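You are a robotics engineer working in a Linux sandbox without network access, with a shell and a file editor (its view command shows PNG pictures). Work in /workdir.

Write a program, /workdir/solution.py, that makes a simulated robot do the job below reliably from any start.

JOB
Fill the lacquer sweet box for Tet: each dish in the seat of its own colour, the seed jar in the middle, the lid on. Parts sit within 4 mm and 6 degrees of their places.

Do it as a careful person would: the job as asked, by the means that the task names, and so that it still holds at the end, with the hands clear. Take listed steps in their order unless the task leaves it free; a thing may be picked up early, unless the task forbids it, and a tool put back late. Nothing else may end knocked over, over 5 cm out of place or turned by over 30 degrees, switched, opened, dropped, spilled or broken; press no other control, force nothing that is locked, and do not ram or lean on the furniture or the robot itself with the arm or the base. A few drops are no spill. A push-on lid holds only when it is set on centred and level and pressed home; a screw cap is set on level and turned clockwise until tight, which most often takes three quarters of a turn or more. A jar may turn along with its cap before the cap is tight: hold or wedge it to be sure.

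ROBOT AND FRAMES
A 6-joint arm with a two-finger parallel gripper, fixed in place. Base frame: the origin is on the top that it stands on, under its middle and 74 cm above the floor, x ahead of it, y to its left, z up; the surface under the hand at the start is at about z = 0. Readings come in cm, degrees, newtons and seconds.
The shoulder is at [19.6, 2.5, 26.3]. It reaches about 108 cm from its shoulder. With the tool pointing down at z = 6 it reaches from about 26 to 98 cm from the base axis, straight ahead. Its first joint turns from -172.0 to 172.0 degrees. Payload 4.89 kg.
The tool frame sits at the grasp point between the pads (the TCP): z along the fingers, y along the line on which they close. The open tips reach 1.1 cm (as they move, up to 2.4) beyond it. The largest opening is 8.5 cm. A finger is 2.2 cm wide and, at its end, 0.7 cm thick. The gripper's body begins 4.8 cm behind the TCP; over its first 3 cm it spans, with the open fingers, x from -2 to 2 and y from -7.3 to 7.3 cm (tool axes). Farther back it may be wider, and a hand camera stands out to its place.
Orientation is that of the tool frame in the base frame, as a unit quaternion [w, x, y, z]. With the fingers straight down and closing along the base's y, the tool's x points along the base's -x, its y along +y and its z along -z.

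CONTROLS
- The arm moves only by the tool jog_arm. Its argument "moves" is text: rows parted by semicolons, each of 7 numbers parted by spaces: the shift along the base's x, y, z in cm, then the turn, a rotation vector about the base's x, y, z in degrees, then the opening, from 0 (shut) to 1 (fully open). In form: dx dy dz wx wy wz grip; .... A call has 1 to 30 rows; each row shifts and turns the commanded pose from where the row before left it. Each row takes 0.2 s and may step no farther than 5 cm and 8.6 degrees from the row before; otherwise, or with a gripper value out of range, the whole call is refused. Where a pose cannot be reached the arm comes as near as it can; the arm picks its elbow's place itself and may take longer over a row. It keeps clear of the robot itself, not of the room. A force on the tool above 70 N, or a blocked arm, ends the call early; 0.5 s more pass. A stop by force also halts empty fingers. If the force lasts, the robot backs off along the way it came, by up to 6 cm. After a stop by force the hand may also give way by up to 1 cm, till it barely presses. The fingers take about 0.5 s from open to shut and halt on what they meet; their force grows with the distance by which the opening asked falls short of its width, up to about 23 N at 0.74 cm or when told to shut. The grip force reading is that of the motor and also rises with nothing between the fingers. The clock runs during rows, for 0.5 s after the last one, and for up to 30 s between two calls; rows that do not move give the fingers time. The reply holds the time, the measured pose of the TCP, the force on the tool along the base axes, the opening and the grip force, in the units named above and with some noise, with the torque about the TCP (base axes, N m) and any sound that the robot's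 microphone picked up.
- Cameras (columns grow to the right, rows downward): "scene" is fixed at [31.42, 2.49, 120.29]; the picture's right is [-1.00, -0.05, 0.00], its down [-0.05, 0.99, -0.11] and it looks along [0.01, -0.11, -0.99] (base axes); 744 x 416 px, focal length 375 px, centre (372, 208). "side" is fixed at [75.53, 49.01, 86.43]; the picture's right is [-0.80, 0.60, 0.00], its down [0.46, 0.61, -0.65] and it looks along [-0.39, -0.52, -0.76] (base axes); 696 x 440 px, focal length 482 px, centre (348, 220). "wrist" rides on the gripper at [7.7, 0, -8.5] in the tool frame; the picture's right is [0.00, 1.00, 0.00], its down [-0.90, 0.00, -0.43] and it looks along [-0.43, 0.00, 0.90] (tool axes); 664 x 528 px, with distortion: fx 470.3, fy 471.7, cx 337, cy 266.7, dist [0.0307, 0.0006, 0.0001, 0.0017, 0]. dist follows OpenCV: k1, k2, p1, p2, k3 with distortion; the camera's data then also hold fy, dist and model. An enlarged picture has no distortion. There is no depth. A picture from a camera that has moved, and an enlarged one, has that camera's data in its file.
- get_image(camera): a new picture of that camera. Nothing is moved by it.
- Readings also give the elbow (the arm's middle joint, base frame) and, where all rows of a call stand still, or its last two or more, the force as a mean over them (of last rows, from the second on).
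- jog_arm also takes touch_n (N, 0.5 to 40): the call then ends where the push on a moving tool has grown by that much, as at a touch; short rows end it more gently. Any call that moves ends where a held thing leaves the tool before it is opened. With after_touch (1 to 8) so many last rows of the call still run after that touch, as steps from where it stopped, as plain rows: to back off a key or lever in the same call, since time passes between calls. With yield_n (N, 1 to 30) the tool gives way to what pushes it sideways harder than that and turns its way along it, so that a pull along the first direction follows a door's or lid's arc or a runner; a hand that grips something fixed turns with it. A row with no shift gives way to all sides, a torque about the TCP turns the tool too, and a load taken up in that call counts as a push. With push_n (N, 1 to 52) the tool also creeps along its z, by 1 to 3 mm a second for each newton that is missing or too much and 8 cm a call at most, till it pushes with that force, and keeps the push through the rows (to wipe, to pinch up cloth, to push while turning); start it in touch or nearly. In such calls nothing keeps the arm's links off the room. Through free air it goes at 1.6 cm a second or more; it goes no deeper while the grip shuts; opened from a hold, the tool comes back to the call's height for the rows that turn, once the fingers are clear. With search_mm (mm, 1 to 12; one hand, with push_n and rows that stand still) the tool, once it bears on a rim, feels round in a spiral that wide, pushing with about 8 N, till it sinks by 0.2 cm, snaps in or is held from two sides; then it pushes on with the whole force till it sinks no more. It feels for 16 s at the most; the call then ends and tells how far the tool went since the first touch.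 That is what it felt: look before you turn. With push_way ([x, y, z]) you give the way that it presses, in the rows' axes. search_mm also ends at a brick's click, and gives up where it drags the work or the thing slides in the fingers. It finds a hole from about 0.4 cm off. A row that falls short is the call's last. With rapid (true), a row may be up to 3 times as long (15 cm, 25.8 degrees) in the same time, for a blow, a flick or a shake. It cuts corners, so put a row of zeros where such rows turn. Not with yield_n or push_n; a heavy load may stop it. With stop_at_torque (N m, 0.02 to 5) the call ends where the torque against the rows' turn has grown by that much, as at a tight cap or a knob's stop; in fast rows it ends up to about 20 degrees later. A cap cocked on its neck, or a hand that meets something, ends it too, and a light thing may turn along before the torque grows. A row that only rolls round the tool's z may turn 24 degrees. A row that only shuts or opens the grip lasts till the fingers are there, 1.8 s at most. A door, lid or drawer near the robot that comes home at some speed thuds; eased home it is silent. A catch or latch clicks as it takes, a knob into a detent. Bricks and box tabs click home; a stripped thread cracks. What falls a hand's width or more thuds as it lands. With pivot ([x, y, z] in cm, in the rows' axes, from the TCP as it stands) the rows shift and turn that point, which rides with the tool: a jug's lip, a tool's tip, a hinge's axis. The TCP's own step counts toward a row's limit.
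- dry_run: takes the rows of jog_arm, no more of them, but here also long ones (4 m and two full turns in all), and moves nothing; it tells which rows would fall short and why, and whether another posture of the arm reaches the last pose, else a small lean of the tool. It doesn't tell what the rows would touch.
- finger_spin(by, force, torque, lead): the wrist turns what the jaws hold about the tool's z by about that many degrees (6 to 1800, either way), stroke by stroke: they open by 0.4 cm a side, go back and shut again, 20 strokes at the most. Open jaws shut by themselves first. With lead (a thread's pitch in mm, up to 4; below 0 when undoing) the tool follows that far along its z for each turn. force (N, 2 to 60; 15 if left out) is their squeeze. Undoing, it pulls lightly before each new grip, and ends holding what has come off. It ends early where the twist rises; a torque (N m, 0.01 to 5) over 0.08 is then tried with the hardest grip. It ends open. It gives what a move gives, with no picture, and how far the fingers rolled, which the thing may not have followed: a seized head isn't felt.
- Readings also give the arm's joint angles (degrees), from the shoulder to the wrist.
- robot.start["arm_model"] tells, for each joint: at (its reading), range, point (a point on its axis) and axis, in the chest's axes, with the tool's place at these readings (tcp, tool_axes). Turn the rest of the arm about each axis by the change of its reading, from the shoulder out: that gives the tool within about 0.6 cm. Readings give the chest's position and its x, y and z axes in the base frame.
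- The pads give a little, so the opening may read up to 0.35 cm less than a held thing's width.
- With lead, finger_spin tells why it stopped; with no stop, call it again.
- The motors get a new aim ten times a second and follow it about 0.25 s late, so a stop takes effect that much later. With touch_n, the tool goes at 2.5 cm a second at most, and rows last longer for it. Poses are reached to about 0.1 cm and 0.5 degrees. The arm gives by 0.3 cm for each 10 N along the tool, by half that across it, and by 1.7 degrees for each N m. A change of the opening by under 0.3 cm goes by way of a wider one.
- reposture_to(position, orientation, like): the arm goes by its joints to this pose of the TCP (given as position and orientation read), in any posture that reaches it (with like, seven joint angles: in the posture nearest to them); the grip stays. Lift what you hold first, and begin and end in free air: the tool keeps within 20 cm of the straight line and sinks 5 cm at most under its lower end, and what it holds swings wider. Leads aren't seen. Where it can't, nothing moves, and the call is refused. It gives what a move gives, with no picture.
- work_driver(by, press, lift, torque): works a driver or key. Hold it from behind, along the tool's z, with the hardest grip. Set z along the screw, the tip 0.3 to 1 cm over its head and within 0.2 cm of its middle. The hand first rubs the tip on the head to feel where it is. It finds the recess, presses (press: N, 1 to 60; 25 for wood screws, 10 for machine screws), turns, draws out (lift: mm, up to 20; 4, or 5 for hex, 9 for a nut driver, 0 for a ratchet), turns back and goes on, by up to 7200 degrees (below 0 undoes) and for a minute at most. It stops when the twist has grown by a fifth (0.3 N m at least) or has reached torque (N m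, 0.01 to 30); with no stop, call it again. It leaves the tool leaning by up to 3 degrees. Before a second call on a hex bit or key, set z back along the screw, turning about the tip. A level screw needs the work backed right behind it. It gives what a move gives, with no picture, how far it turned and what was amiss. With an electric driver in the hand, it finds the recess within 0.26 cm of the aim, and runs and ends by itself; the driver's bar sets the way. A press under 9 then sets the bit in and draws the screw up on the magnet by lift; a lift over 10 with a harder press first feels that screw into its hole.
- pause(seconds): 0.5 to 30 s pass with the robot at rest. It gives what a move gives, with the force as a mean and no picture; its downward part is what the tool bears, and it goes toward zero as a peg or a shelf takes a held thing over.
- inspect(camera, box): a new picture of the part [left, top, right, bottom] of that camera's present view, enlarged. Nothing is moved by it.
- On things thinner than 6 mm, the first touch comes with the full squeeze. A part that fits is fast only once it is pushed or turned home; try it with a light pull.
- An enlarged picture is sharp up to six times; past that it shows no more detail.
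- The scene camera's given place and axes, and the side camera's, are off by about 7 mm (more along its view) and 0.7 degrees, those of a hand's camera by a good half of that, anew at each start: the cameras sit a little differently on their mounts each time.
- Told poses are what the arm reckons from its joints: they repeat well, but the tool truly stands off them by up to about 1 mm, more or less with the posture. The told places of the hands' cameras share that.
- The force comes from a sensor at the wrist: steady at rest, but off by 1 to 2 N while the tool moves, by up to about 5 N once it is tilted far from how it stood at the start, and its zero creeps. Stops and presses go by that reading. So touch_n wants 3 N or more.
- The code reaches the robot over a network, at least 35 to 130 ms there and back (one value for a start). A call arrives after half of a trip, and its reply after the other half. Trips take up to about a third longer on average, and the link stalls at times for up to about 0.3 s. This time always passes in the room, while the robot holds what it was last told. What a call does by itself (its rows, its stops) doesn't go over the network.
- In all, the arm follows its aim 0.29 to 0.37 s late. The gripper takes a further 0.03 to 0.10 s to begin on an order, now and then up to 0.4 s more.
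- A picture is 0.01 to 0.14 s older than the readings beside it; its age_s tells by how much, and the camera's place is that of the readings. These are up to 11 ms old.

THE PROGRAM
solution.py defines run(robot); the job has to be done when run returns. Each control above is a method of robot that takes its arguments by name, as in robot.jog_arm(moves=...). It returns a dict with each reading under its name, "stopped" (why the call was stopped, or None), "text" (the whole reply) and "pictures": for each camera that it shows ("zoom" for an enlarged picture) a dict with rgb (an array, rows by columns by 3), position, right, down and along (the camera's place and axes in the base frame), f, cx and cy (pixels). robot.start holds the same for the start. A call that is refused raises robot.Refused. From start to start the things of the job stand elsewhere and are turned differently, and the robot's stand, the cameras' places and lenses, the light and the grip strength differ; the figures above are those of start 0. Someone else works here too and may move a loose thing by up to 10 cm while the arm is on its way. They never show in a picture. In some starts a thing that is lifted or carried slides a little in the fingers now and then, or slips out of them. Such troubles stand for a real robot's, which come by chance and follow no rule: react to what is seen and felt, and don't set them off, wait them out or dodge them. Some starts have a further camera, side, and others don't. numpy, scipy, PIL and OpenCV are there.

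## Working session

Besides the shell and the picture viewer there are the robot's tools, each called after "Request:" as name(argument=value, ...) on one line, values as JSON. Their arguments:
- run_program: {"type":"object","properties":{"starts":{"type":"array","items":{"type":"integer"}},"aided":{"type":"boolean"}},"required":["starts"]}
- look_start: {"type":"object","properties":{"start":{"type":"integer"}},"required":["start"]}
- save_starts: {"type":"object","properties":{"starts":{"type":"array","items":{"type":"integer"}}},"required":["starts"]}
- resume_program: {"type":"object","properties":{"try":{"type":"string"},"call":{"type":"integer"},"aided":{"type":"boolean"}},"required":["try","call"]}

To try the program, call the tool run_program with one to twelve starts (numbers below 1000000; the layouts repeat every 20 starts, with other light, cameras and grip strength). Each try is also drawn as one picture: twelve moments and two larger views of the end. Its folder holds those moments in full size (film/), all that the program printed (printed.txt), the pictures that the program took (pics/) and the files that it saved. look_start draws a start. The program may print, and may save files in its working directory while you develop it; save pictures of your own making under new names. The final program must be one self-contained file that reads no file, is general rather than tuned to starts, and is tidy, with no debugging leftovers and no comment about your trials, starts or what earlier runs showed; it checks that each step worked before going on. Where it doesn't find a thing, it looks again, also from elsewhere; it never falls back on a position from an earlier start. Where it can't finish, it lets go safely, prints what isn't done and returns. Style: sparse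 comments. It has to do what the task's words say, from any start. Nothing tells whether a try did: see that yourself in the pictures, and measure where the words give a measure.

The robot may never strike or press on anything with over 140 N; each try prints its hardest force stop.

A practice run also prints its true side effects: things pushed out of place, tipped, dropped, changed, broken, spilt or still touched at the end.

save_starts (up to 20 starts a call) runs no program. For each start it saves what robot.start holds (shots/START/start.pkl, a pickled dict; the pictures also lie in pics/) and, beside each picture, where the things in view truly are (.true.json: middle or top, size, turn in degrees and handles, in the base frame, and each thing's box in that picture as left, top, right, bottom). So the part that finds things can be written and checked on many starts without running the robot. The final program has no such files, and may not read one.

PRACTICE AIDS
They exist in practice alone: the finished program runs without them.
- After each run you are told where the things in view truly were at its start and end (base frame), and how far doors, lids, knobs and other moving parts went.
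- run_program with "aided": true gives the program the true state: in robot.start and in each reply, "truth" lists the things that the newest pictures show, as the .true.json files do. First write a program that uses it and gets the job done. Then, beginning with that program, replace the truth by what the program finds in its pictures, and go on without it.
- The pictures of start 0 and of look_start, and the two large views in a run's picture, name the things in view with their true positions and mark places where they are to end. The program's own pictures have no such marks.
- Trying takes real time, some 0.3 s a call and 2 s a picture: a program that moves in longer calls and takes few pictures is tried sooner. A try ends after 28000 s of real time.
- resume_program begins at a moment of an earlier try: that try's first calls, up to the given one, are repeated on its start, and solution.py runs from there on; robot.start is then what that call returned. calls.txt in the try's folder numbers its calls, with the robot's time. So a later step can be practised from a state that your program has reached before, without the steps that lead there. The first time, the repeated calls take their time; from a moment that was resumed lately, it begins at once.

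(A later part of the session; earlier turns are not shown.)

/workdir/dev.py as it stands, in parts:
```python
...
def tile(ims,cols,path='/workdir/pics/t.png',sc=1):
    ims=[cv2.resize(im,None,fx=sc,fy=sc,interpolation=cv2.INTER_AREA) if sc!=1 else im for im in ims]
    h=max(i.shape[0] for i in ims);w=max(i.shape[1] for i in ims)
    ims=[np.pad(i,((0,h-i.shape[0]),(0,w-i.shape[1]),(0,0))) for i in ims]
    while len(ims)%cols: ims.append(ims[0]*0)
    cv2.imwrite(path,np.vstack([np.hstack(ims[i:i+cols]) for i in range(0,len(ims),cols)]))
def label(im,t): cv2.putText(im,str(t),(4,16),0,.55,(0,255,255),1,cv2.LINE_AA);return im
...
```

Request:
run_program(starts=[400,401,402,403,404,405,406,407,408,409])

```text
start 400: the program ran to its end; ended at 664 s after 334 calls; force stops 0; side effects: none; picture: runs/035_start400/film.png
truly, at the start (base frame, cm): lacquer sweet box middle [33.0, -8.0, 1.6], turned 90.0 degrees; blue sweet dish middle [56.5, -59.2, 1.8], turned -116.0 degrees; red sweet dish middle [48.7, -44.9, 1.8], turned -127.0 degrees; white sweet dish middle [52.7, -23.8, 1.8], turned -98.0 degrees; green sweet dish middle [19.8, -32.0, 2.6], turned -14.0 degrees; pink sweet dish middle [17.5, -50.0, 2.6], turned -2.0 degrees; yellow sweet dish middle [32.0, -30.8, 2.6], turned 108.0 degrees; seed jar middle [51.8, 11.6, 2.8], turned 96.0 degrees; lacquer lid middle [31.6, 26.6, 5.4], turned 89.0 degrees; bamboo board middle [30.4, 23.1, 0.6], turned 89.0 degrees
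truly, at the end (base frame, cm): lacquer sweet box middle [33.0, -8.0, 1.6], turned 90.0 degrees; blue sweet dish middle [26.7, -8.0, 3.4], turned -90.0 degrees; red sweet dish middle [39.3, -8.0, 3.4], turned 90.0 degrees; white sweet dish middle [36.2, -13.5, 3.4], turned 30.0 degrees; green sweet dish middle [29.8, -2.6, 3.4], turned -150.0 degrees; pink sweet dish middle [29.9, -13.4, 3.4], turned -30.0 degrees; yellow sweet dish middle [36.1, -2.5, 3.4], turned 150.0 degrees; seed jar middle [32.9, -8.0, 4.4], turned -84.0 degrees; lacquer lid middle [33.0, -7.9, 6.2], turned -150.0 degrees; bamboo board middle [27.5, -40.8, 0.6], turned 85.0 degrees; bamboo board middle [30.4, 23.1, 0.6], turned 89.0 degrees
truly, parts that move: racket key slides from 0 (shut) to 2 (open) mm: -0 at the start, -0 to -0 on the way, -0 at the end
The box is filled and closed.

start 401: the program ran to its end; ended at 743 s after 404 calls; force stops 0; side effects: none; picture: runs/035_start401/film.png
truly, at the start (base frame, cm): lacquer sweet box middle [33.0, -8.0, 1.6], turned 90.0 degrees; blue sweet dish middle [51.5, -49.1, 1.8], turned 168.0 degrees; red sweet dish middle [52.2, -38.6, 1.8], turned 178.0 degrees; white sweet dish middle [55.0, -23.3, 1.8], turned 110.0 degrees; green sweet dish middle [21.2, -53.4, 2.6], turned -129.0 degrees; pink sweet dish middle [18.0, -39.8, 2.6], turned -163.0 degrees; yellow sweet dish middle [28.2, -33.0, 2.6], turned -92.0 degrees; seed jar middle [48.1, -1.0, 2.8], turned 8.0 degrees; lacquer lid middle [31.3, 27.0, 5.4], turned 83.0 degrees; bamboo board middle [27.4, -43.5, 0.6], turned 88.0 degrees; racket charging dock middle [7.0, -64.0, 30.1], turned -180.0 degrees; mosquito racket middle [7.0, -64.0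, 50.9], turned 180.0 degrees
truly, at the end (base frame, cm): lacquer sweet box middle [33.0, -8.0, 1.6], turned 90.0 degrees; blue sweet dish middle [26.7, -8.1, 3.4], turned -90.0 degrees; red sweet dish middle [39.3, -8.0, 3.4], turned 90.0 degrees; white sweet dish middle [36.2, -13.5, 3.4], turned 30.0 degrees; green sweet dish middle [29.9, -2.5, 3.4], turned -150.0 degrees; pink sweet dish middle [29.8, -13.5, 3.4], turned -30.0 degrees; yellow sweet dish middle [36.0, -2.5, 3.4], turned 150.0 degrees; seed jar middle [33.0, -8.0, 4.4], turned 69.0 degrees; lacquer lid middle [33.1, -8.0, 6.2], turned -150.0 degrees; bamboo board middle [29.7, 23.6, 0.6], turned 83.0 degrees; bamboo board middle [27.4, -43.5, 0.6], turned 88.0 degrees
truly, parts that move: racket key slides from 0 (shut) to 2 (open) mm: -0 at the start, -0 to -0 on the way, -0 at the end
The box is filled and closed.

start 402: the program ran to its end; ended at 648 s after 331 calls; force stops 0; side effects: none; picture: runs/035_start402/film.png
truly, at the start (base frame, cm): lacquer sweet box middle [35.4, -7.9, 1.6], turned 11.0 degrees; blue sweet dish middle [34.0, -50.9, 2.6], turned 94.0 degrees; red sweet dish middle [46.4, -35.9, 1.8], turned 82.0 degrees; white sweet dish middle [32.4, -29.9, 2.6], turned 94.0 degrees; green sweet dish middle [24.1, -53.0, 2.6], turned 152.0 degrees; pink sweet dish middle [24.7, -41.0, 2.6], turned 94.0 degrees; yellow sweet dish middle [18.5, -31.1, 2.6], turned 169.0 degrees; seed jar middle [47.7, 12.3, 2.8], turned -162.0 degrees; lacquer lid middle [27.2, 27.0, 5.4], turned 90.0 degrees; racket charging dock middle [2.0, -64.0, 30.1], turned -180.0 degrees; bamboo board middle [24.2, -41.0, 0.6], turned 94.0 degrees; mosquito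 racket middle [2.0, -64.0, 50.9], turned 180.0 degrees
truly, at the end (base frame, cm): lacquer sweet box middle [35.4, -7.9, 1.6], turned 11.0 degrees; blue sweet dish middle [34.1, -1.8, 3.4], turned -170.0 degrees; red sweet dish middle [36.6, -14.0, 3.4], turned 11.0 degrees; white sweet dish middle [30.7, -12.0, 3.4], turned -49.0 degrees; green sweet dish middle [40.1, -3.8, 3.4], turned 131.0 degrees; pink sweet dish middle [29.5, -5.8, 3.4], turned -109.0 degrees; yellow sweet dish middle [41.3, -10.1, 3.4], turned 71.0 degrees; seed jar middle [35.4, -7.9, 4.4], turned 28.0 degrees; lacquer lid middle [35.3, -7.9, 6.2], turned -109.0 degrees; bamboo board middle [26.0, 23.5, 0.6], turned 90.0 degrees; bamboo board middle [24.2, -41.0, 0.6], turned 94.0 degrees
The box is filled and closed.

start 403: the program ran to its end; ended at 655 s after 347 calls; force stops 0; side effects: none; picture: runs/035_start403/film.png
truly, at the start (base frame, cm): lacquer sweet box middle [32.4, -47.2, 1.6], turned 89.0 degrees; blue sweet dish middle [50.5, -86.8, 1.8], turned -56.0 degrees; red sweet dish middle [37.0, -83.1, 2.6], turned -91.0 degrees; white sweet dish middle [37.2, -72.6, 2.6], turned 89.0 degrees; green sweet dish middle [25.9, -71.2, 2.6], turned -157.0 degrees; pink sweet dish middle [24.2, -91.0, 2.6], turned -74.0 degrees; yellow sweet dish middle [51.5, -60.3, 1.8], turned 39.0 degrees; seed jar middle [50.1, -48.1, 2.8], turned 11.0 degrees; lacquer lid middle [33.1, -17.8, 5.4], turned -1.0 degrees; bamboo board middle [29.2, -15.0, 0.6], turned 93.0 degrees
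truly, at the end (base frame, cm): lacquer sweet box middle [32.4, -47.2, 1.6], turned 89.0 degrees; blue sweet dish middle [26.2, -47.0, 3.4], turned -91.0 degrees; red sweet dish middle [38.7, -47.3, 3.4], turned 89.0 degrees; white sweet dish middle [35.4, -52.7, 3.4], turned 29.0 degrees; green sweet dish middle [29.4, -41.7, 3.4], turned -152.0 degrees; pink sweet dish middle [29.2, -52.5, 3.4], turned -32.0 degrees; yellow sweet dish middle [35.7, -41.9, 3.4], turned 149.0 degrees; seed jar middle [32.4, -47.2, 4.4], turned 10.0 degrees; lacquer lid middle [32.4, -47.2, 6.2], turned -151.0 degrees; bamboo board middle [29.2, -15.0, 0.6], turned 93.0 degrees; bamboo board middle [28.0, -82.9, 0.6], turned 89.0 degrees
truly, parts that move: racket key slides from 0 (shut) to 2 (open) mm: -0 at the start, -0 to -0 on the way, -0 at the end
the blue dish is not where it was
The box is filled and closed.

start 404: the program ran to its end; ended at 728 s after 393 calls; force stops 0; side effects: none; picture: runs/035_start404/film.png
truly, at the start (base frame, cm): lacquer sweet box middle [33.0, -8.0, 1.6], turned 90.0 degrees; blue sweet dish middle [50.4, -32.3, 1.8], turned -5.0 degrees; red sweet dish middle [49.3, -42.5, 1.8], turned 102.0 degrees; white sweet dish middle [21.7, -30.0, 2.6], turned -6.0 degrees; green sweet dish middle [23.2, -51.3, 2.6], turned 122.0 degrees; pink sweet dish middle [34.0, -39.4, 2.6], turned -171.0 degrees; yellow sweet dish middle [31.2, -29.1, 2.6], turned -92.0 degrees; seed jar middle [18.5, 19.5, 3.6], turned 138.0 degrees; lacquer lid middle [39.3, 27.6, 5.4], turned -10.0 degrees; racket charging dock middle [7.0, -64.0, 30.1], turned 180.0 degrees; bamboo board middle [30.3, -39.6, 0.6], turned 88.0 degrees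; mosquito racket middle [7.0, -64.0, 50.9], turned 180.0 degrees
truly, at the end (base frame, cm): lacquer sweet box middle [33.0, -8.0, 1.6], turned 90.0 degrees; blue sweet dish middle [26.7, -8.0, 3.4], turned -90.0 degrees; red sweet dish middle [39.2, -7.9, 3.4], turned 90.0 degrees; white sweet dish middle [36.2, -13.5, 3.4], turned 30.0 degrees; green sweet dish middle [29.9, -2.5, 3.4], turned -150.0 degrees; pink sweet dish middle [29.9, -13.4, 3.4], turned -30.0 degrees; yellow sweet dish middle [36.1, -2.5, 3.4], turned 150.0 degrees; seed jar middle [33.0, -8.1, 4.4], turned 106.0 degrees; lacquer lid middle [33.0, -7.9, 6.2], turned 150.0 degrees; bamboo board middle [30.3, -39.6, 0.6], turned 88.0 degrees; bamboo board middle [27.3, 25.0, 0.6], turned 78.0 degrees
truly, parts that move: racket key slides from 0 (shut) to 2 (open) mm: -0 at the start, -0 to -0 on the way, -0 at the end
the white dish slipped from the fingers
The box is filled and closed.

start 405: the program ran to its end; ended at 564 s after 303 calls; force stops 0; side effects: none; picture: runs/035_start405/film.png
truly, at the start (base frame, cm): lacquer sweet box middle [44.8, 1.9, 1.6], turned -165.0 degrees; blue sweet dish middle [44.0, -35.4, 2.3], turned -55.0 degrees; red sweet dish middle [55.9, -23.1, 1.8], turned 100.0 degrees; white sweet dish middle [17.9, -26.2, 2.6], turned 136.0 degrees; green sweet dish middle [29.0, -45.1, 2.6], turned -167.0 degrees; pink sweet dish middle [28.9, -32.4, 2.6], turned 105.0 degrees; yellow sweet dish middle [35.8, -21.5, 2.6], turned 132.0 degrees; seed jar middle [51.2, 23.3, 2.8], turned 117.0 degrees; lacquer lid middle [32.2, 37.0, 5.4], turned 90.0 degrees; bamboo board middle [28.4, -32.5, 0.6], turned 105.0 degrees
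truly, at the end (base frame, cm): lacquer sweet box middle [44.8, 1.9, 1.6], turned -165.0 degrees; blue sweet dish middle [46.3, -4.1, 3.4], turned 15.0 degrees; red sweet dish middle [43.2, 8.0, 3.4], turned -165.0 degrees; white sweet dish middle [49.3, 6.4, 3.4], turned 135.0 degrees; green sweet dish middle [40.3, -2.4, 3.4], turned -45.0 degrees; pink sweet dish middle [50.9, 0.3, 3.4], turned 75.0 degrees; yellow sweet dish middle [38.9, 3.5, 3.4], turned -105.0 degrees; seed jar middle [44.7, 1.9, 4.4], turned 72.0 degrees; lacquer lid middle [44.8, 1.9, 6.2], turned -46.0 degrees; bamboo board middle [31.0, 33.5, 0.6], turned 90.0 degrees; bamboo board middle [28.4, -32.5, 0.6], turned 105.0 degrees
truly, parts that move: racket key slides from 0 (shut) to 2 (open) mm: -0 at the start, -0 to -0 on the way, -0 at the end
The box is filled and closed.

start 406: the program ran to its end; ended at 607 s after 324 calls; force stops 0; side effects: none; picture: runs/035_start406/film.png
truly, at the start (base frame, cm): lacquer sweet box middle [32.2, -19.8, 1.6], turned 95.0 degrees; blue sweet dish middle [34.0, -63.8, 2.6], turned 4.0 degrees; red sweet dish middle [37.1, -51.7, 2.6], turned -82.0 degrees; white sweet dish middle [17.9, -47.5, 2.6], turned 95.0 degrees; green sweet dish middle [19.2, -61.1, 2.6], turned 166.0 degrees; pink sweet dish middle [28.7, -53.0, 2.6], turned 98.0 degrees; yellow sweet dish middle [51.1, -48.4, 1.8], turned -36.0 degrees; seed jar middle [52.9, -4.0, 2.8], turned 128.0 degrees; lacquer lid middle [34.1, 19.7, 5.4], turned 104.0 degrees
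truly, at the end (base frame, cm): lacquer sweet box middle [32.2, -19.8, 1.6], turned 95.0 degrees; blue sweet dish middle [25.9, -20.3, 3.4], turned -85.0 degrees; red sweet dish middle [38.4, -19.3, 3.4], turned 95.0 degrees; white sweet dish middle [35.8, -25.0, 3.4], turned 35.0 degrees; green sweet dish middle [28.6, -14.7, 3.4], turned -145.0 degrees; pink sweet dish middle [29.5, -25.5, 3.4], turned -25.0 degrees; yellow sweet dish middle [34.8, -14.1, 3.4], turned 155.0 degrees; seed jar middle [32.1, -19.8, 4.4], turned 13.0 degrees; lacquer lid middle [32.1, -19.8, 6.2], turned -145.0 degrees; bamboo board middle [28.2, -53.1, 0.6], turned 98.0 degrees; bamboo board middle [28.1, 16.4, 0.6], turned 88.0 degrees
truly, parts that move: racket key slides from 0 (shut) to 2 (open) mm: -0 at the start, -0 to -0 on the way, -0 at the end
The box is filled and closed.

start 407: the program ran to its end; ended at 729 s after 402 calls; force stops 0; side effects: none; picture: runs/035_start407/film.png
truly, at the start (base frame, cm): lacquer sweet box middle [32.4, -8.8, 1.6], turned 87.0 degrees; blue sweet dish middle [51.6, -40.0, 1.8], turned -22.0 degrees; red sweet dish middle [47.8, -52.3, 2.1], turned -13.0 degrees; white sweet dish middle [43.7, -27.2, 2.6], turned 14.0 degrees; green sweet dish middle [27.8, -52.3, 2.6], turned -147.0 degrees; pink sweet dish middle [31.5, -39.5, 2.6], turned 90.0 degrees; yellow sweet dish middle [21.6, -31.6, 2.6], turned -161.0 degrees; seed jar middle [59.6, 3.1, 2.8], turned 110.0 degrees; lacquer lid middle [29.3, 27.0, 5.4], turned 86.0 degrees; bamboo board middle [31.0, -39.5, 0.6], turned 90.0 degrees
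truly, at the end (base frame, cm): lacquer sweet box middle [32.4, -8.8, 1.6], turned 87.0 degrees; blue sweet dish middle [26.1, -8.6, 3.4], turned -92.0 degrees; red sweet dish middle [38.6, -9.0, 3.4], turned 87.0 degrees; white sweet dish middle [35.2, -14.4, 3.4], turned 28.0 degrees; green sweet dish middle [29.6, -3.2, 3.4], turned -152.0 degrees; pink sweet dish middle [29.1, -14.2, 3.4], turned -33.0 degrees; yellow sweet dish middle [35.8, -3.6, 3.4], turned 147.0 degrees; seed jar middle [32.3, -8.9, 4.4], turned -43.0 degrees; lacquer lid middle [32.4, -8.8, 6.2], turned -153.0 degrees; bamboo board middle [31.0, -39.5, 0.6], turned 90.0 degrees; bamboo board middle [27.8, 23.6, 0.6], turned 86.0 degrees
truly, parts that move: racket key slides from 0 (shut) to 2 (open) mm: -0 at the start, -0 to -0 on the way, -0 at the end
The box is filled and closed.

start 408: the program ran to its end; ended at 613 s after 330 calls; force stops 0; side effects: none; picture: runs/035_start408/film.png
truly, at the start (base frame, cm): lacquer sweet box middle [41.4, -7.5, 1.6], turned -170.0 degrees; blue sweet dish middle [50.4, -50.8, 1.8], turned -38.0 degrees; red sweet dish middle [36.1, -31.5, 2.6], turned 4.0 degrees; white sweet dish middle [52.4, -36.3, 1.8], turned 117.0 degrees; green sweet dish middle [26.5, -50.5, 2.6], turned -99.0 degrees; pink sweet dish middle [28.1, -40.1, 2.6], turned 81.0 degrees; yellow sweet dish middle [19.4, -32.7, 2.6], turned -109.0 degrees; seed jar middle [47.1, 12.6, 2.8], turned 148.0 degrees; lacquer lid middle [29.4, 27.1, 5.4], turned 86.0 degrees; bamboo board middle [27.6, -40.0, 0.6], turned 81.0 degrees; racket charging dock middle [7.0, -64.0, 30.1], turned -180.0 degrees
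truly, at the end (base frame, cm): lacquer sweet box middle [41.4, -7.5, 1.6], turned -170.0 degrees; blue sweet dish middle [42.4, -13.8, 3.4], turned 10.0 degrees; red sweet dish middle [40.3, -1.3, 3.4], turned -170.0 degrees; white sweet dish middle [46.1, -3.5, 3.4], turned 130.0 degrees; green sweet dish middle [36.5, -11.5, 3.4], turned -51.0 degrees; pink sweet dish middle [47.3, -9.6, 3.4], turned 70.0 degrees; yellow sweet dish middle [35.5, -5.3, 3.4], turned -110.0 degrees; seed jar middle [41.4, -7.6, 4.4], turned 97.0 degrees; lacquer lid middle [41.3, -7.6, 6.2], turned -50.0 degrees; bamboo board middle [28.9, 25.2, 0.6], turned 91.0 degrees; bamboo board middle [27.6, -40.1, 0.6], turned 81.0 degrees
truly, parts that move: racket key slides from 0 (shut) to 2 (open) mm: -0 at the start, -0 to -0 on the way, -0 at the end
the yellow dish is not where it was
The box is filled and closed.

start 409: the program ran to its end; ended at 598 s after 316 calls; force stops 0; side effects: none; picture: runs/035_start409/film.png
truly, at the start (base frame, cm): lacquer sweet box middle [28.3, 17.3, 1.6], turned 134.0 degrees; blue sweet dish middle [60.2, -4.9, 2.6], turned 152.0 degrees; red sweet dish middle [63.8, 5.6, 1.8], turned 129.0 degrees; white sweet dish middle [55.6, 19.3, 1.8], turned -104.0 degrees; green sweet dish middle [79.6, -2.6, 1.8], turned -17.0 degrees; pink sweet dish middle [52.5, -17.8, 2.6], turned 54.0 degrees; yellow sweet dish middle [39.4, -9.4, 2.6], turned -79.0 degrees; seed jar middle [38.9, 44.3, 2.8], turned 7.0 degrees; lacquer lid middle [3.7, 41.9, 5.4], turned 135.0 degrees; bamboo board middle [49.0, -6.1, 0.6], turned 138.0 degrees
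truly, at the end (base frame, cm): lacquer sweet box middle [28.3, 17.3, 1.6], turned 134.0 degrees; blue sweet dish middle [23.8, 12.9, 3.4], turned -46.0 degrees; red sweet dish middle [32.7, 21.6, 3.4], turned 135.0 degrees; white sweet dish middle [34.4, 15.6, 3.4], turned 75.0 degrees; green sweet dish middle [22.3, 19.0, 3.4], turned -105.0 degrees; pink sweet dish middle [29.8, 11.2, 3.4], turned 15.0 degrees; yellow sweet dish middle [26.6, 23.4, 3.4], turned -165.0 degrees; seed jar middle [28.3, 17.3, 4.4], turned -129.0 degrees; lacquer lid middle [28.2, 17.3, 6.2], turned -106.0 degrees; bamboo board middle [49.0, -6.1, 0.6], turned 138.0 degrees; bamboo board middle [5.3, 38.5, 0.6], turned 135.0 degrees
truly, parts that move: racket key slides from 0 (shut) to 2 (open) mm: -0 at the start, -0 to -0 on the way, -0 at the end
the green dish is not where it was
The box is filled and closed.
```

```bash
cd /workdir; ls runs/035_start404 runs/035_start404/film; grep -l "truly, at the end" -r runs/035_start404 | head
```

```text
runs/035_start404:
calls.txt
film
film.png
pics
printed.txt
solution.py

runs/035_start404/film:
00_0s.png
01_25s.png
02_64s.png
03_94s.png
04_120s.png
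05_173s.png
06_222s.png
07_315s.png
08_394s.png
09_493s.png
10_680s.png
11_728s.png
```

View /workdir/runs/035_start404/film.png

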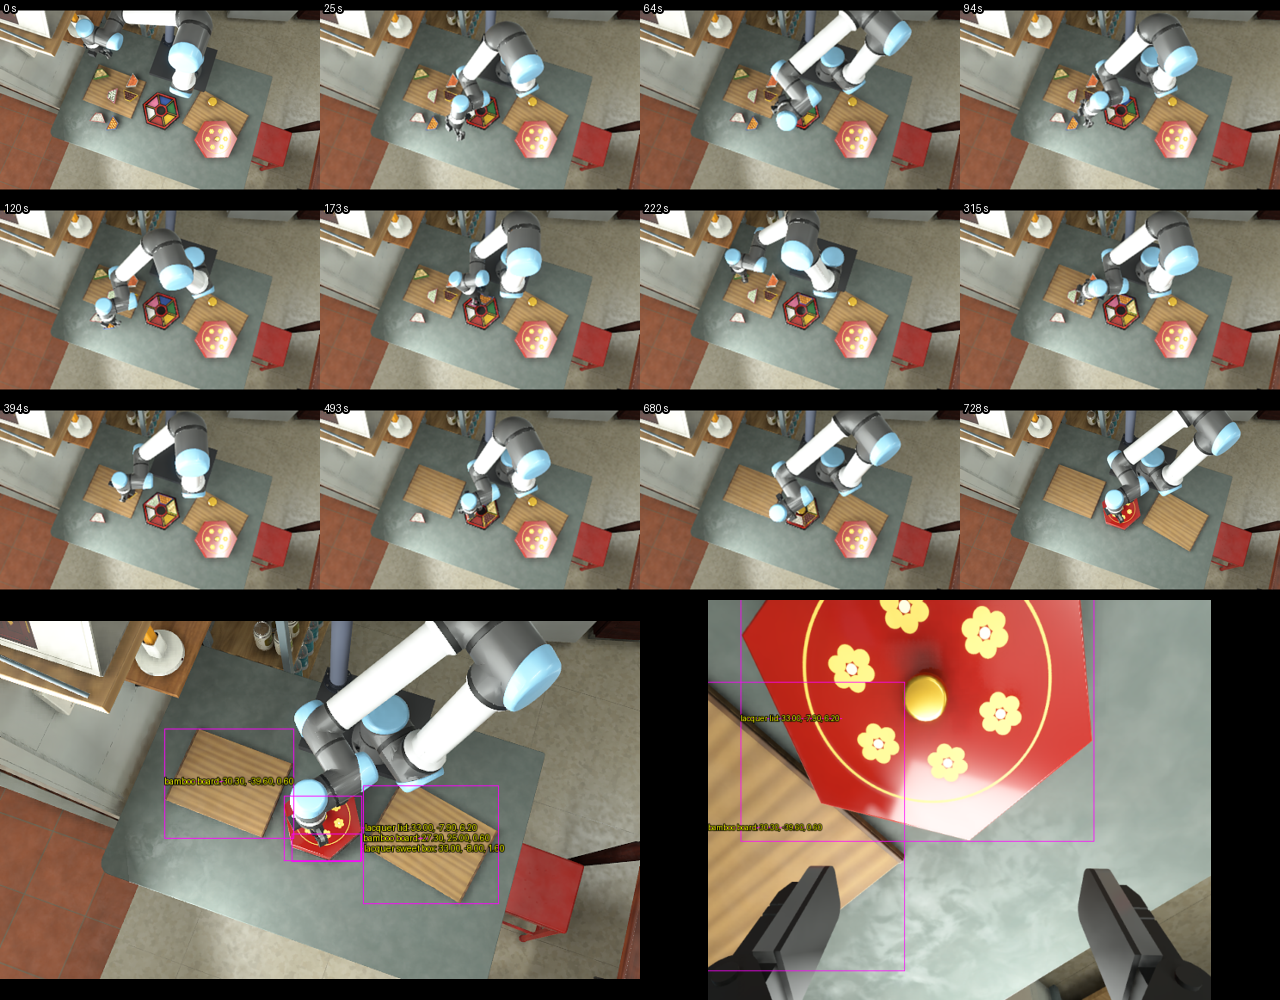

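Request:
run_program(starts=[410,411,412,413,414,415,416,417,418,419])

```text
start 410: the program ran to its end; ended at 662 s after 351 calls; force stops 0; side effects: none; picture: runs/036_start410/film.png
truly, at the start (base frame, cm): lacquer sweet box middle [33.0, -3.0, 1.6], turned 90.0 degrees; blue sweet dish middle [50.9, -30.6, 1.8], turned -14.0 degrees; red sweet dish middle [28.9, -41.1, 2.6], turned -35.0 degrees; white sweet dish middle [37.2, -29.5, 2.6], turned 77.0 degrees; green sweet dish middle [46.4, -46.3, 1.8], turned -131.0 degrees; pink sweet dish middle [16.8, -41.7, 2.6], turned 99.0 degrees; yellow sweet dish middle [22.2, -27.2, 2.6], turned 132.0 degrees; seed jar middle [49.2, 3.2, 2.8], turned 172.0 degrees; lacquer lid middle [34.1, 32.0, 5.4], turned 8.0 degrees; racket charging dock middle [7.0, -59.0, 30.1], turned -180.0 degrees; mosquito racket middle [7.0, -59.0, 50.9], turned 180.0 degrees; bamboo board middle [27.1, -35.7, 0.6], turned 81.0 degrees
truly, at the end (base frame, cm): lacquer sweet box middle [33.0, -3.0, 1.6], turned 90.0 degrees; blue sweet dish middle [26.7, -3.0, 3.4], turned -90.0 degrees; red sweet dish middle [39.2, -3.0, 3.4], turned 90.0 degrees; white sweet dish middle [36.2, -8.4, 3.4], turned 30.0 degrees; green sweet dish middle [29.8, 2.5, 3.4], turned -150.0 degrees; pink sweet dish middle [30.0, -8.5, 3.4], turned -30.0 degrees; yellow sweet dish middle [36.0, 2.5, 3.4], turned 150.0 degrees; seed jar middle [32.9, -3.1, 4.4], turned 21.0 degrees; lacquer lid middle [33.0, -3.0, 6.2], turned 150.0 degrees; bamboo board middle [31.0, 28.5, 0.6], turned 90.0 degrees; bamboo board middle [27.1, -35.7, 0.6], turned 81.0 degrees
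truly, parts that move: racket key slides from 0 (shut) to 2 (open) mm: -0 at the start, -0 to -0 on the way, -0 at the end
the pink dish is not where it was
The box is filled and closed.

start 411: the program ran to its end; ended at 582 s after 314 calls; force stops 0; side effects: none; picture: runs/036_start411/film.png
truly, at the start (base frame, cm): lacquer sweet box middle [36.2, -7.5, 1.6], turned 3.0 degrees; blue sweet dish middle [25.5, -53.4, 2.6], turned 139.0 degrees; red sweet dish middle [37.7, -43.1, 2.6], turned -96.0 degrees; white sweet dish middle [50.1, -46.9, 1.8], turned 75.0 degrees; green sweet dish middle [52.0, -33.4, 1.8], turned -86.0 degrees; pink sweet dish middle [20.5, -32.5, 2.6], turned -158.0 degrees; yellow sweet dish middle [30.4, -31.8, 2.6], turned -96.0 degrees; seed jar middle [50.5, 18.2, 2.8], turned -170.0 degrees; lacquer lid middle [31.6, 26.3, 5.4], turned 87.0 degrees; bamboo board middle [28.8, -42.1, 0.6], turned 84.0 degrees
truly, at the end (base frame, cm): lacquer sweet box middle [36.2, -7.5, 1.6], turned 3.0 degrees; blue sweet dish middle [35.8, -1.2, 3.4], turned -177.0 degrees; red sweet dish middle [36.5, -13.8, 3.4], turned 3.0 degrees; white sweet dish middle [41.4, -4.0, 3.4], turned 123.0 degrees; green sweet dish middle [31.0, -10.9, 3.4], turned -56.0 degrees; pink sweet dish middle [30.6, -4.7, 3.4], turned -117.0 degrees; yellow sweet dish middle [41.8, -10.2, 3.4], turned 63.0 degrees; seed jar middle [36.1, -7.5, 4.4], turned 68.0 degrees; lacquer lid middle [36.2, -7.4, 6.2], turned -116.0 degrees; bamboo board middle [30.2, 22.8, 0.6], turned 87.0 degrees; bamboo board middle [28.8, -42.1, 0.6], turned 84.0 degrees
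truly, parts that move: racket key slides from 0 (shut) to 2 (open) mm: -0 at the start, -0 to -0 on the way, -0 at the end
The box is filled and closed.

start 412: the program ran to its end; ended at 674 s after 361 calls; force stops 0; side effects: none; picture: runs/036_start412/film.png
truly, at the start (base frame, cm): lacquer sweet box middle [33.0, -8.0, 1.6], turned 90.0 degrees; blue sweet dish middle [57.4, -49.3, 1.8], turned -179.0 degrees; red sweet dish middle [40.0, -39.5, 2.6], turned -90.0 degrees; white sweet dish middle [38.3, -30.2, 2.6], turned -2.0 degrees; green sweet dish middle [52.0, -26.1, 1.8], turned -134.0 degrees; pink sweet dish middle [26.3, -42.1, 2.6], turned -102.0 degrees; yellow sweet dish middle [25.1, -29.3, 2.6], turned -174.0 degrees; seed jar middle [54.8, 0.7, 2.8], turned -44.0 degrees; lacquer lid middle [29.7, 26.4, 5.4], turned 91.0 degrees
truly, at the end (base frame, cm): lacquer sweet box middle [33.0, -8.0, 1.6], turned 90.0 degrees; blue sweet dish middle [26.7, -8.1, 3.4], turned -90.0 degrees; red sweet dish middle [39.3, -7.9, 3.4], turned 90.0 degrees; white sweet dish middle [36.1, -13.5, 3.4], turned 30.0 degrees; green sweet dish middle [29.9, -2.6, 3.4], turned -150.0 degrees; pink sweet dish middle [29.8, -13.4, 3.4], turned -30.0 degrees; yellow sweet dish middle [36.1, -2.6, 3.4], turned 150.0 degrees; seed jar middle [33.0, -7.9, 4.4], turned 130.0 degrees; lacquer lid middle [33.0, -7.8, 6.2], turned -150.0 degrees; bamboo board middle [31.0, -39.5, 0.6], turned 90.0 degrees; bamboo board middle [28.6, 22.9, 0.6], turned 91.0 degrees
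truly, parts that move: racket key slides from 0 (shut) to 2 (open) mm: -0 at the start, -0 to -0 on the way, -0 at the end
the pink dish slipped from the fingers
The box is filled and closed.

start 413: the program ran to its end; ended at 578 s after 315 calls; force stops 0; side effects: none; picture: runs/036_start413/film.png
truly, at the start (base frame, cm): lacquer sweet box middle [39.8, -7.5, 1.6], turned 90.0 degrees; blue sweet dish middle [40.0, -50.0, 2.6], turned 90.0 degrees; red sweet dish middle [40.0, -39.5, 2.6], turned -90.0 degrees; white sweet dish middle [57.1, -18.0, 1.8], turned -8.0 degrees; green sweet dish middle [52.0, -44.3, 1.8], turned 48.0 degrees; pink sweet dish middle [25.3, -48.0, 2.6], turned -150.0 degrees; yellow sweet dish middle [25.8, -28.2, 2.6], turned 79.0 degrees; seed jar middle [56.5, 1.4, 2.8], turned -150.0 degrees; lacquer lid middle [32.7, 27.4, 5.4], turned 89.0 degrees; racket charging dock middle [7.0, -64.0, 30.1], turned -180.0 degrees; bamboo board middle [31.0, -39.5, 0.6], turned 90.0 degrees
truly, at the end (base frame, cm): lacquer sweet box middle [39.8, -7.5, 1.6], turned 90.0 degrees; blue sweet dish middle [33.6, -7.6, 3.4], turned -90.0 degrees; red sweet dish middle [46.0, -7.4, 3.4], turned 90.0 degrees; white sweet dish middle [42.9, -12.9, 3.4], turned 31.0 degrees; green sweet dish middle [36.7, -2.0, 3.4], turned -150.0 degrees; pink sweet dish middle [36.7, -13.0, 3.4], turned -30.0 degrees; yellow sweet dish middle [42.9, -2.0, 3.4], turned 150.0 degrees; seed jar middle [39.8, -7.6, 4.4], turned 180.0 degrees; lacquer lid middle [39.7, -7.4, 6.2], turned -30.0 degrees; bamboo board middle [31.5, 23.9, 0.6], turned 89.0 degrees; bamboo board middle [31.0, -39.5, 0.6], turned 90.0 degrees
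truly, parts that move: racket key slides from 0 (shut) to 2 (open) mm: -0 at the start, -0 to -0 on the way, -0 at the end
The box is filled and closed.

start 414: the program ran to its end; ended at 603 s after 323 calls; force stops 0; side effects: none; picture: runs/036_start414/film.png
truly, at the start (base frame, cm): lacquer sweet box middle [32.6, -47.1, 1.6], turned 90.0 degrees; blue sweet dish middle [40.0, -94.3, 2.6], turned 106.0 degrees; red sweet dish middle [30.8, -82.6, 2.6], turned -180.0 degrees; white sweet dish middle [57.1, -57.7, 1.8], turned -159.0 degrees; green sweet dish middle [29.6, -91.8, 2.6], turned -92.0 degrees; pink sweet dish middle [19.8, -86.8, 2.6], turned 100.0 degrees; yellow sweet dish middle [22.5, -74.4, 2.6], turned 172.0 degrees; seed jar middle [49.0, -40.1, 2.8], turned 144.0 degrees; lacquer lid middle [35.1, -12.3, 5.4], turned -84.0 degrees
truly, at the end (base frame, cm): lacquer sweet box middle [32.6, -47.1, 1.6], turned 90.0 degrees; blue sweet dish middle [26.4, -47.0, 3.4], turned -90.0 degrees; red sweet dish middle [38.9, -47.1, 3.4], turned 90.0 degrees; white sweet dish middle [35.7, -52.5, 3.4], turned 30.0 degrees; green sweet dish middle [29.5, -41.5, 3.4], turned -150.0 degrees; pink sweet dish middle [29.5, -52.4, 3.4], turned -30.0 degrees; yellow sweet dish middle [35.8, -41.7, 3.4], turned 149.0 degrees; seed jar middle [32.6, -47.1, 4.4], turned 144.0 degrees; lacquer lid middle [32.6, -47.1, 6.2], turned 150.0 degrees; bamboo board middle [28.6, -16.4, 0.6], turned 91.0 degrees; bamboo board middle [29.4, -81.3, 0.6], turned 88.0 degrees
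truly, parts that move: racket key slides from 0 (shut) to 2 (open) mm: -0 at the start, -0 to -0 on the way, -0 at the end
The box is filled and closed.

start 415: the program ran to its end; ended at 604 s after 340 calls; force stops 0; side effects: none; picture: runs/036_start415/film.png
truly, at the start (base frame, cm): lacquer sweet box middle [32.2, -14.2, 1.6], turned 93.0 degrees; blue sweet dish middle [20.0, -38.9, 2.6], turned -43.0 degrees; red sweet dish middle [32.3, -52.6, 2.6], turned -178.0 degrees; white sweet dish middle [44.6, -34.6, 2.2], turned -41.0 degrees; green sweet dish middle [48.5, -46.0, 1.8], turned -92.0 degrees; pink sweet dish middle [19.2, -50.4, 2.6], turned 23.0 degrees; yellow sweet dish middle [30.1, -35.7, 2.6], turned -92.0 degrees; seed jar middle [52.5, -21.2, 2.8], turned -29.0 degrees; lacquer lid middle [33.7, 23.3, 5.4], turned 121.0 degrees; bamboo board middle [29.1, -46.1, 0.6], turned 88.0 degrees
truly, at the end (base frame, cm): lacquer sweet box middle [32.1, -14.2, 1.6], turned 93.0 degrees; blue sweet dish middle [25.9, -14.4, 3.4], turned -87.0 degrees; red sweet dish middle [38.4, -13.8, 3.4], turned 93.0 degrees; white sweet dish middle [35.4, -19.4, 3.4], turned 33.0 degrees; green sweet dish middle [28.8, -8.8, 3.4], turned -148.0 degrees; pink sweet dish middle [29.2, -19.7, 3.4], turned -27.0 degrees; yellow sweet dish middle [34.9, -8.5, 3.4], turned 152.0 degrees; seed jar middle [32.1, -14.2, 4.4], turned -146.0 degrees; lacquer lid middle [32.1, -14.2, 6.2], turned 33.0 degrees; bamboo board middle [29.1, -46.1, 0.6], turned 88.0 degrees; bamboo board middle [28.9, 19.2, 0.6], turned 85.0 degrees
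truly, parts that move: racket key slides from 0 (shut) to 2 (open) mm: -0 at the start, -0 to -0 on the way, -0 at the end
The box is filled and closed.

start 416: the program ran to its end; ended at 737 s after 392 calls; force stops 0; side effects: none; picture: runs/036_start416/film.png
truly, at the start (base frame, cm): lacquer sweet box middle [33.0, -8.0, 1.6], turned 90.0 degrees; blue sweet dish middle [53.2, -54.7, 1.8], turned 10.0 degrees; red sweet dish middle [40.0, -39.5, 2.6], turned -90.0 degrees; white sweet dish middle [23.4, -32.7, 2.6], turned 76.0 degrees; green sweet dish middle [28.7, -48.5, 2.6], turned -80.0 degrees; pink sweet dish middle [49.7, -38.7, 1.8], turned 37.0 degrees; yellow sweet dish middle [48.7, -25.2, 1.9], turned -168.0 degrees; seed jar middle [49.2, -1.9, 2.8], turned -71.0 degrees; lacquer lid middle [32.2, 26.0, 5.4], turned 91.0 degrees; racket charging dock middle [7.0, -64.0, 30.1], turned -180.0 degrees; bamboo board middle [31.0, -39.5, 0.6], turned 90.0 degrees; mosquito racket middle [7.0, -64.0, 50.9], turned 180.0 degrees
truly, at the end (base frame, cm): lacquer sweet box middle [33.0, -8.0, 1.6], turned 90.0 degrees; blue sweet dish middle [26.8, -8.1, 3.4], turned -90.0 degrees; red sweet dish middle [39.2, -8.0, 3.4], turned 90.0 degrees; white sweet dish middle [36.2, -13.4, 3.4], turned 30.0 degrees; green sweet dish middle [29.9, -2.5, 3.4], turned -150.0 degrees; pink sweet dish middle [29.8, -13.4, 3.4], turned -29.0 degrees; yellow sweet dish middle [36.1, -2.5, 3.4], turned 150.0 degrees; seed jar middle [33.0, -8.0, 4.4], turned 169.0 degrees; lacquer lid middle [32.9, -8.0, 6.2], turned -150.0 degrees; bamboo board middle [31.0, -39.5, 0.6], turned 90.0 degrees; bamboo board middle [31.0, 22.5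, 0.6], turned 91.0 degrees
truly, parts that move: racket key slides from 0 (shut) to 2 (open) mm: -0 at the start, -0 to -0 on the way, -0 at the end
the blue dish slipped from the fingers
the white dish is not where it was
The box is filled and closed.

start 417: the program ran to its end; ended at 668 s after 363 calls; force stops 0; side effects: none; picture: runs/036_start417/film.png
truly, at the start (base frame, cm): lacquer sweet box middle [33.1, -7.3, 1.6], turned 87.0 degrees; blue sweet dish middle [22.0, -53.2, 2.6], turned -1.0 degrees; red sweet dish middle [25.4, -44.8, 2.6], turned 163.0 degrees; white sweet dish middle [38.3, -30.1, 2.6], turned 88.0 degrees; green sweet dish middle [19.8, -33.4, 2.6], turned 155.0 degrees; pink sweet dish middle [51.1, -34.0, 1.8], turned -124.0 degrees; yellow sweet dish middle [40.1, -52.4, 2.6], turned 80.0 degrees; seed jar middle [53.8, -2.5, 2.8], turned -109.0 degrees; lacquer lid middle [32.2, 27.0, 5.4], turned 90.0 degrees; bamboo board middle [31.0, 23.5, 0.6], turned 90.0 degrees
truly, at the end (base frame, cm): lacquer sweet box middle [33.1, -7.3, 1.6], turned 87.0 degrees; blue sweet dish middle [26.8, -7.0, 3.4], turned -93.0 degrees; red sweet dish middle [39.3, -7.6, 3.4], turned 87.0 degrees; white sweet dish middle [36.0, -12.8, 3.4], turned 27.0 degrees; green sweet dish middle [30.2, -1.8, 3.4], turned -153.0 degrees; pink sweet dish middle [29.7, -12.6, 3.4], turned -33.0 degrees; yellow sweet dish middle [36.4, -2.0, 3.4], turned 148.0 degrees; seed jar middle [33.1, -7.3, 4.4], turned 98.0 degrees; lacquer lid middle [33.1, -7.3, 6.2], turned -153.0 degrees; bamboo board middle [31.0, 23.5, 0.6], turned 90.0 degrees; bamboo board middle [28.9, -40.3, 0.6], turned 88.0 degrees
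truly, parts that move: racket key slides from 0 (shut) to 2 (open) mm: -0 at the start, -0 to -0 on the way, -0 at the end
the blue dish is not where it was
the blue dish slipped from the fingers
the red dish slipped from the fingers
The box is filled and closed.

start 418: the program ran to its end; ended at 618 s after 330 calls; force stops 0; side effects: none; picture: runs/036_start418/film.png
truly, at the start (base frame, cm): lacquer sweet box middle [38.7, -9.5, 1.6], turned -5.0 degrees; blue sweet dish middle [26.8, -27.9, 2.6], turned -177.0 degrees; red sweet dish middle [31.6, -38.2, 2.6], turned 102.0 degrees; white sweet dish middle [21.0, -43.3, 2.6], turned 58.0 degrees; green sweet dish middle [32.6, -61.1, 1.8], turned 4.0 degrees; pink sweet dish middle [50.3, -49.1, 1.8], turned -55.0 degrees; yellow sweet dish middle [51.3, -37.2, 1.8], turned -153.0 degrees; seed jar middle [57.7, 2.8, 2.8], turned 21.0 degrees; lacquer lid middle [29.9, 25.9, 5.4], turned 87.0 degrees; bamboo board middle [28.5, 22.5, 0.6], turned 87.0 degrees
truly, at the end (base frame, cm): lacquer sweet box middle [38.7, -9.5, 1.6], turned -5.0 degrees; blue sweet dish middle [39.3, -3.3, 3.4], turned 174.0 degrees; red sweet dish middle [38.2, -15.7, 3.4], turned -6.0 degrees; white sweet dish middle [33.0, -12.1, 3.4], turned -65.0 degrees; green sweet dish middle [44.3, -6.9, 3.4], turned 114.0 degrees; pink sweet dish middle [33.7, -5.9, 3.4], turned -125.0 degrees; yellow sweet dish middle [43.8, -13.1, 3.4], turned 55.0 degrees; seed jar middle [38.6, -9.4, 4.4], turned -74.0 degrees; lacquer lid middle [38.6, -9.5, 6.2], turned -65.0 degrees; bamboo board middle [31.0, -39.5, 0.6], turned 90.0 degrees; bamboo board middle [28.5, 22.5, 0.6], turned 87.0 degrees
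truly, parts that move: racket key slides from 0 (shut) to 2 (open) mm: -0 at the start, -0 to -0 on the way, -0 at the end
the blue dish is not where it was
The box is filled and closed.

start 419: the program ran to its end; ended at 628 s after 337 calls; force stops 0; side effects: none; picture: runs/036_start419/film.png
truly, at the start (base frame, cm): lacquer sweet box middle [34.3, -8.7, 1.6], turned 95.0 degrees; blue sweet dish middle [34.9, -51.6, 2.6], turned 2.0 degrees; red sweet dish middle [36.7, -40.2, 2.6], turned -87.0 degrees; white sweet dish middle [49.0, -28.9, 1.8], turned 90.0 degrees; green sweet dish middle [22.7, -49.0, 2.6], turned -176.0 degrees; pink sweet dish middle [55.3, -51.3, 1.8], turned 9.0 degrees; yellow sweet dish middle [27.4, -39.4, 2.6], turned -97.0 degrees; seed jar middle [53.4, 12.8, 2.8], turned -142.0 degrees; lacquer lid middle [32.2, 27.0, 5.4], turned 90.0 degrees
truly, at the end (base frame, cm): lacquer sweet box middle [34.3, -8.7, 1.6], turned 95.0 degrees; blue sweet dish middle [28.1, -9.3, 3.4], turned -85.0 degrees; red sweet dish middle [40.6, -8.1, 3.4], turned 95.0 degrees; white sweet dish middle [37.9, -13.9, 3.4], turned 35.0 degrees; green sweet dish middle [30.8, -3.5, 3.4], turned -145.0 degrees; pink sweet dish middle [31.7, -14.4, 3.4], turned -24.0 degrees; yellow sweet dish middle [36.9, -3.0, 3.4], turned 155.0 degrees; seed jar middle [34.3, -8.7, 4.4], turned 73.0 degrees; lacquer lid middle [34.3, -8.7, 6.2], turned -145.0 degrees; bamboo board middle [27.7, -40.7, 0.6], turned 93.0 degrees; bamboo board middle [31.0, 23.5, 0.6], turned 90.0 degrees
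truly, parts that move: racket key slides from 0 (shut) to 2 (open) mm: -0 at the start, -0 to -0 on the way, -0 at the end
the white dish slipped from the fingers
The box is filled and closed.
```

```bash
cd /workdir; ls runs/036_start411/pics | head -150 | tr '\n' ' '; echo; head -20 runs/036_start411/calls.txt; ls -d runs/*start11 runs/*start111
```

```text
000_scene.json 000_scene.png 000_side.json 000_side.png 000_wrist.json 000_wrist.png 001_scene.json 001_scene.png 002_zoom.json 002_zoom.png 003_zoom.json 003_zoom.png 007_wrist.json 007_wrist.png 010_wrist.json 010_wrist.png 012_wrist.json 012_wrist.png 015_wrist.json 015_wrist.png 017_wrist.json 017_wrist.png 020_wrist.json 020_wrist.png 021_zoom.json 021_zoom.png 022_zoom.json 022_zoom.png 025_wrist.json 025_wrist.png 028_wrist.json 028_wrist.png 029_zoom.json 029_zoom.png 032_wrist.json 032_wrist.png 033_zoom.json 033_zoom.png 034_zoom.json 034_zoom.png 035_zoom.json 035_zoom.png 036_zoom.json 036_zoom.png 037_zoom.json 037_zoom.png 040_wrist.json 040_wrist.png 041_zoom.json 041_zoom.png 042_zoom.json 042_zoom.png 043_zoom.json 043_zoom.png 044_zoom.json 044_zoom.png 045_zoom.json 045_zoom.png 048_wrist.json 048_wrist.png 049_zoom.json 049_zoom.png 050_zoom.json 050_zoom.png 053_wrist.json 053_wrist.png 058_wrist.json 058_wrist.png 065_wrist.json 065_wrist.png 068_wrist.json 068_wrist.png 072_wrist.json 072_wrist.png 076_wrist.json 076_wrist.png 087_wrist.json 087_wrist.png 091_wrist.json 091_wrist.png 093_wrist.json 093_wrist.png 096_wrist.json 096_wrist.png 098_wrist.json 098_wrist.png 101_wrist.json 101_wrist.png 103_wrist.json 103_wrist.png 104_zoom.json 104_zoom.png 109_wrist.json 109_wrist.png 115_wrist.json 115_wrist.png 118_wrist.json 118_wrist.png 122_wrist.json 122_wrist.png 125_wrist.json 125_wrist.png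 136_wrist.json 136_wrist.png 138_wrist.json 138_wrist.png 141_wrist.json 141_wrist.png 143_wrist.json 143_wrist.png 145_wrist.json 145_wrist.png 147_wrist.json 147_wrist.png 150_wrist.json 150_wrist.png 154_wrist.json 154_wrist.png 160_wrist.json 160_wrist.png 163_wrist.json 163_wrist.png 167_wrist.json 167_wrist.png 170_wrist.json 170_wrist.png 173_wrist.json 173_wrist.png 183_wrist.json 183_wrist.png 186_wrist.json 186_wrist.png 190_wrist.json 190_wrist.png 195_wrist.json 195_wrist.png 199_wrist.json 199_wrist.png 202_wrist.json 202_wrist.png 205_wrist.json 205_wrist.png 215_wrist.json 215_wrist.png 217_wrist.json 217_wrist.png 222_wrist.json 222_wrist.png 227_wrist.json 227_wrist.png 
1 0.1 s get_image
2 0.7 s inspect
3 0.9 s inspect
4 3.1 s jog_arm
5 6.2 s jog_arm
6 6.3 s get_image
7 12.1 s jog_arm
8 12.2 s get_image
9 16.5 s jog_arm
10 16.6 s get_image
11 23.5 s jog_arm
12 23.6 s get_image
13 28.1 s jog_arm
14 28.2 s get_image
15 33.0 s jog_arm
16 33.1 s get_image
17 33.4 s inspect
18 34.0 s inspect
19 40.0 s jog_arm
20 40.1 s get_image
runs/014_start11
runs/029_start111
runs/031_start11
runs/032_start11
```

View /workdir/runs/036_start411/film.png

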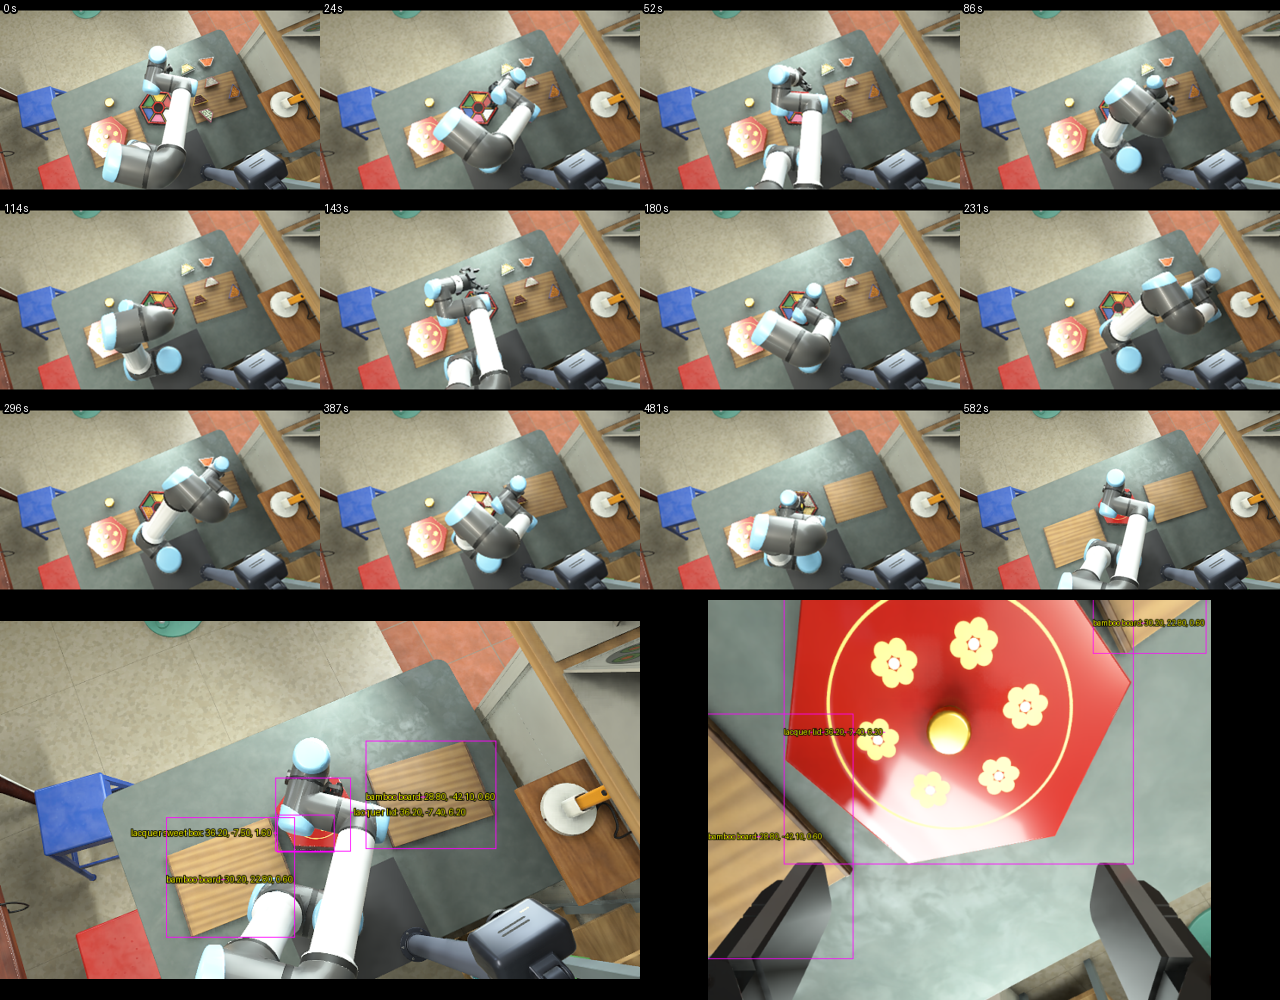

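```bash
cd /workdir; cat runs/036_start411/pics/150_wrist.json | head -c 900; echo; cat > t67.py <<'E'
from dev import *
import os
d='runs/036_start411/pics/'
names=sys.argv[1:]
tile([label(cv2.imread(glob.glob(d+n+'_*.png')[0]),n) for n in names],4,sc=0.6)
E
python3 t67.py 007 028 032 040 150 154 160 163 222 227 048 053; ls runs/036_start411/pics | grep png | tail -n +60 | tr '\n' ' '
```

```text
{"position": [29.64, -34.55, 23.31], "right": [0.9723, -0.2339, 0.001], "down": [-0.1466, -0.606, 0.7818], "along": [-0.1822, -0.7603, -0.6235], "f": 470.3, "cx": 337.0, "cy": 266.7, "fy": 471.7, "dist": [0.0307, 0.0006, 0.0001, 0.0017, 0], "model": "radial", "age_s": 0.045}
160_wrist.png 163_wrist.png 167_wrist.png 170_wrist.png 173_wrist.png 183_wrist.png 186_wrist.png 190_wrist.png 195_wrist.png 199_wrist.png 202_wrist.png 205_wrist.png 215_wrist.png 217_wrist.png 222_wrist.png 227_wrist.png 231_wrist.png 234_wrist.png 237_wrist.png 247_wrist.png 249_wrist.png 254_wrist.png 259_wrist.png 262_wrist.png 267_wrist.png 270_wrist.png 280_wrist.png 282_wrist.png 284_wrist.png 288_wrist.png 294_wrist.png 297_wrist.png 300_wrist.png 303_wrist.png 313_wrist.png 316_wrist.png 318_wrist.png 320_wrist.png 323_wrist.png 325_wrist.png 327_wrist.png 331_wrist.png 333_wrist.png 337_wrist.png 339_wrist.png 342_wrist.png 346_wrist.png 349_wrist.png 357_wrist.png 
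```

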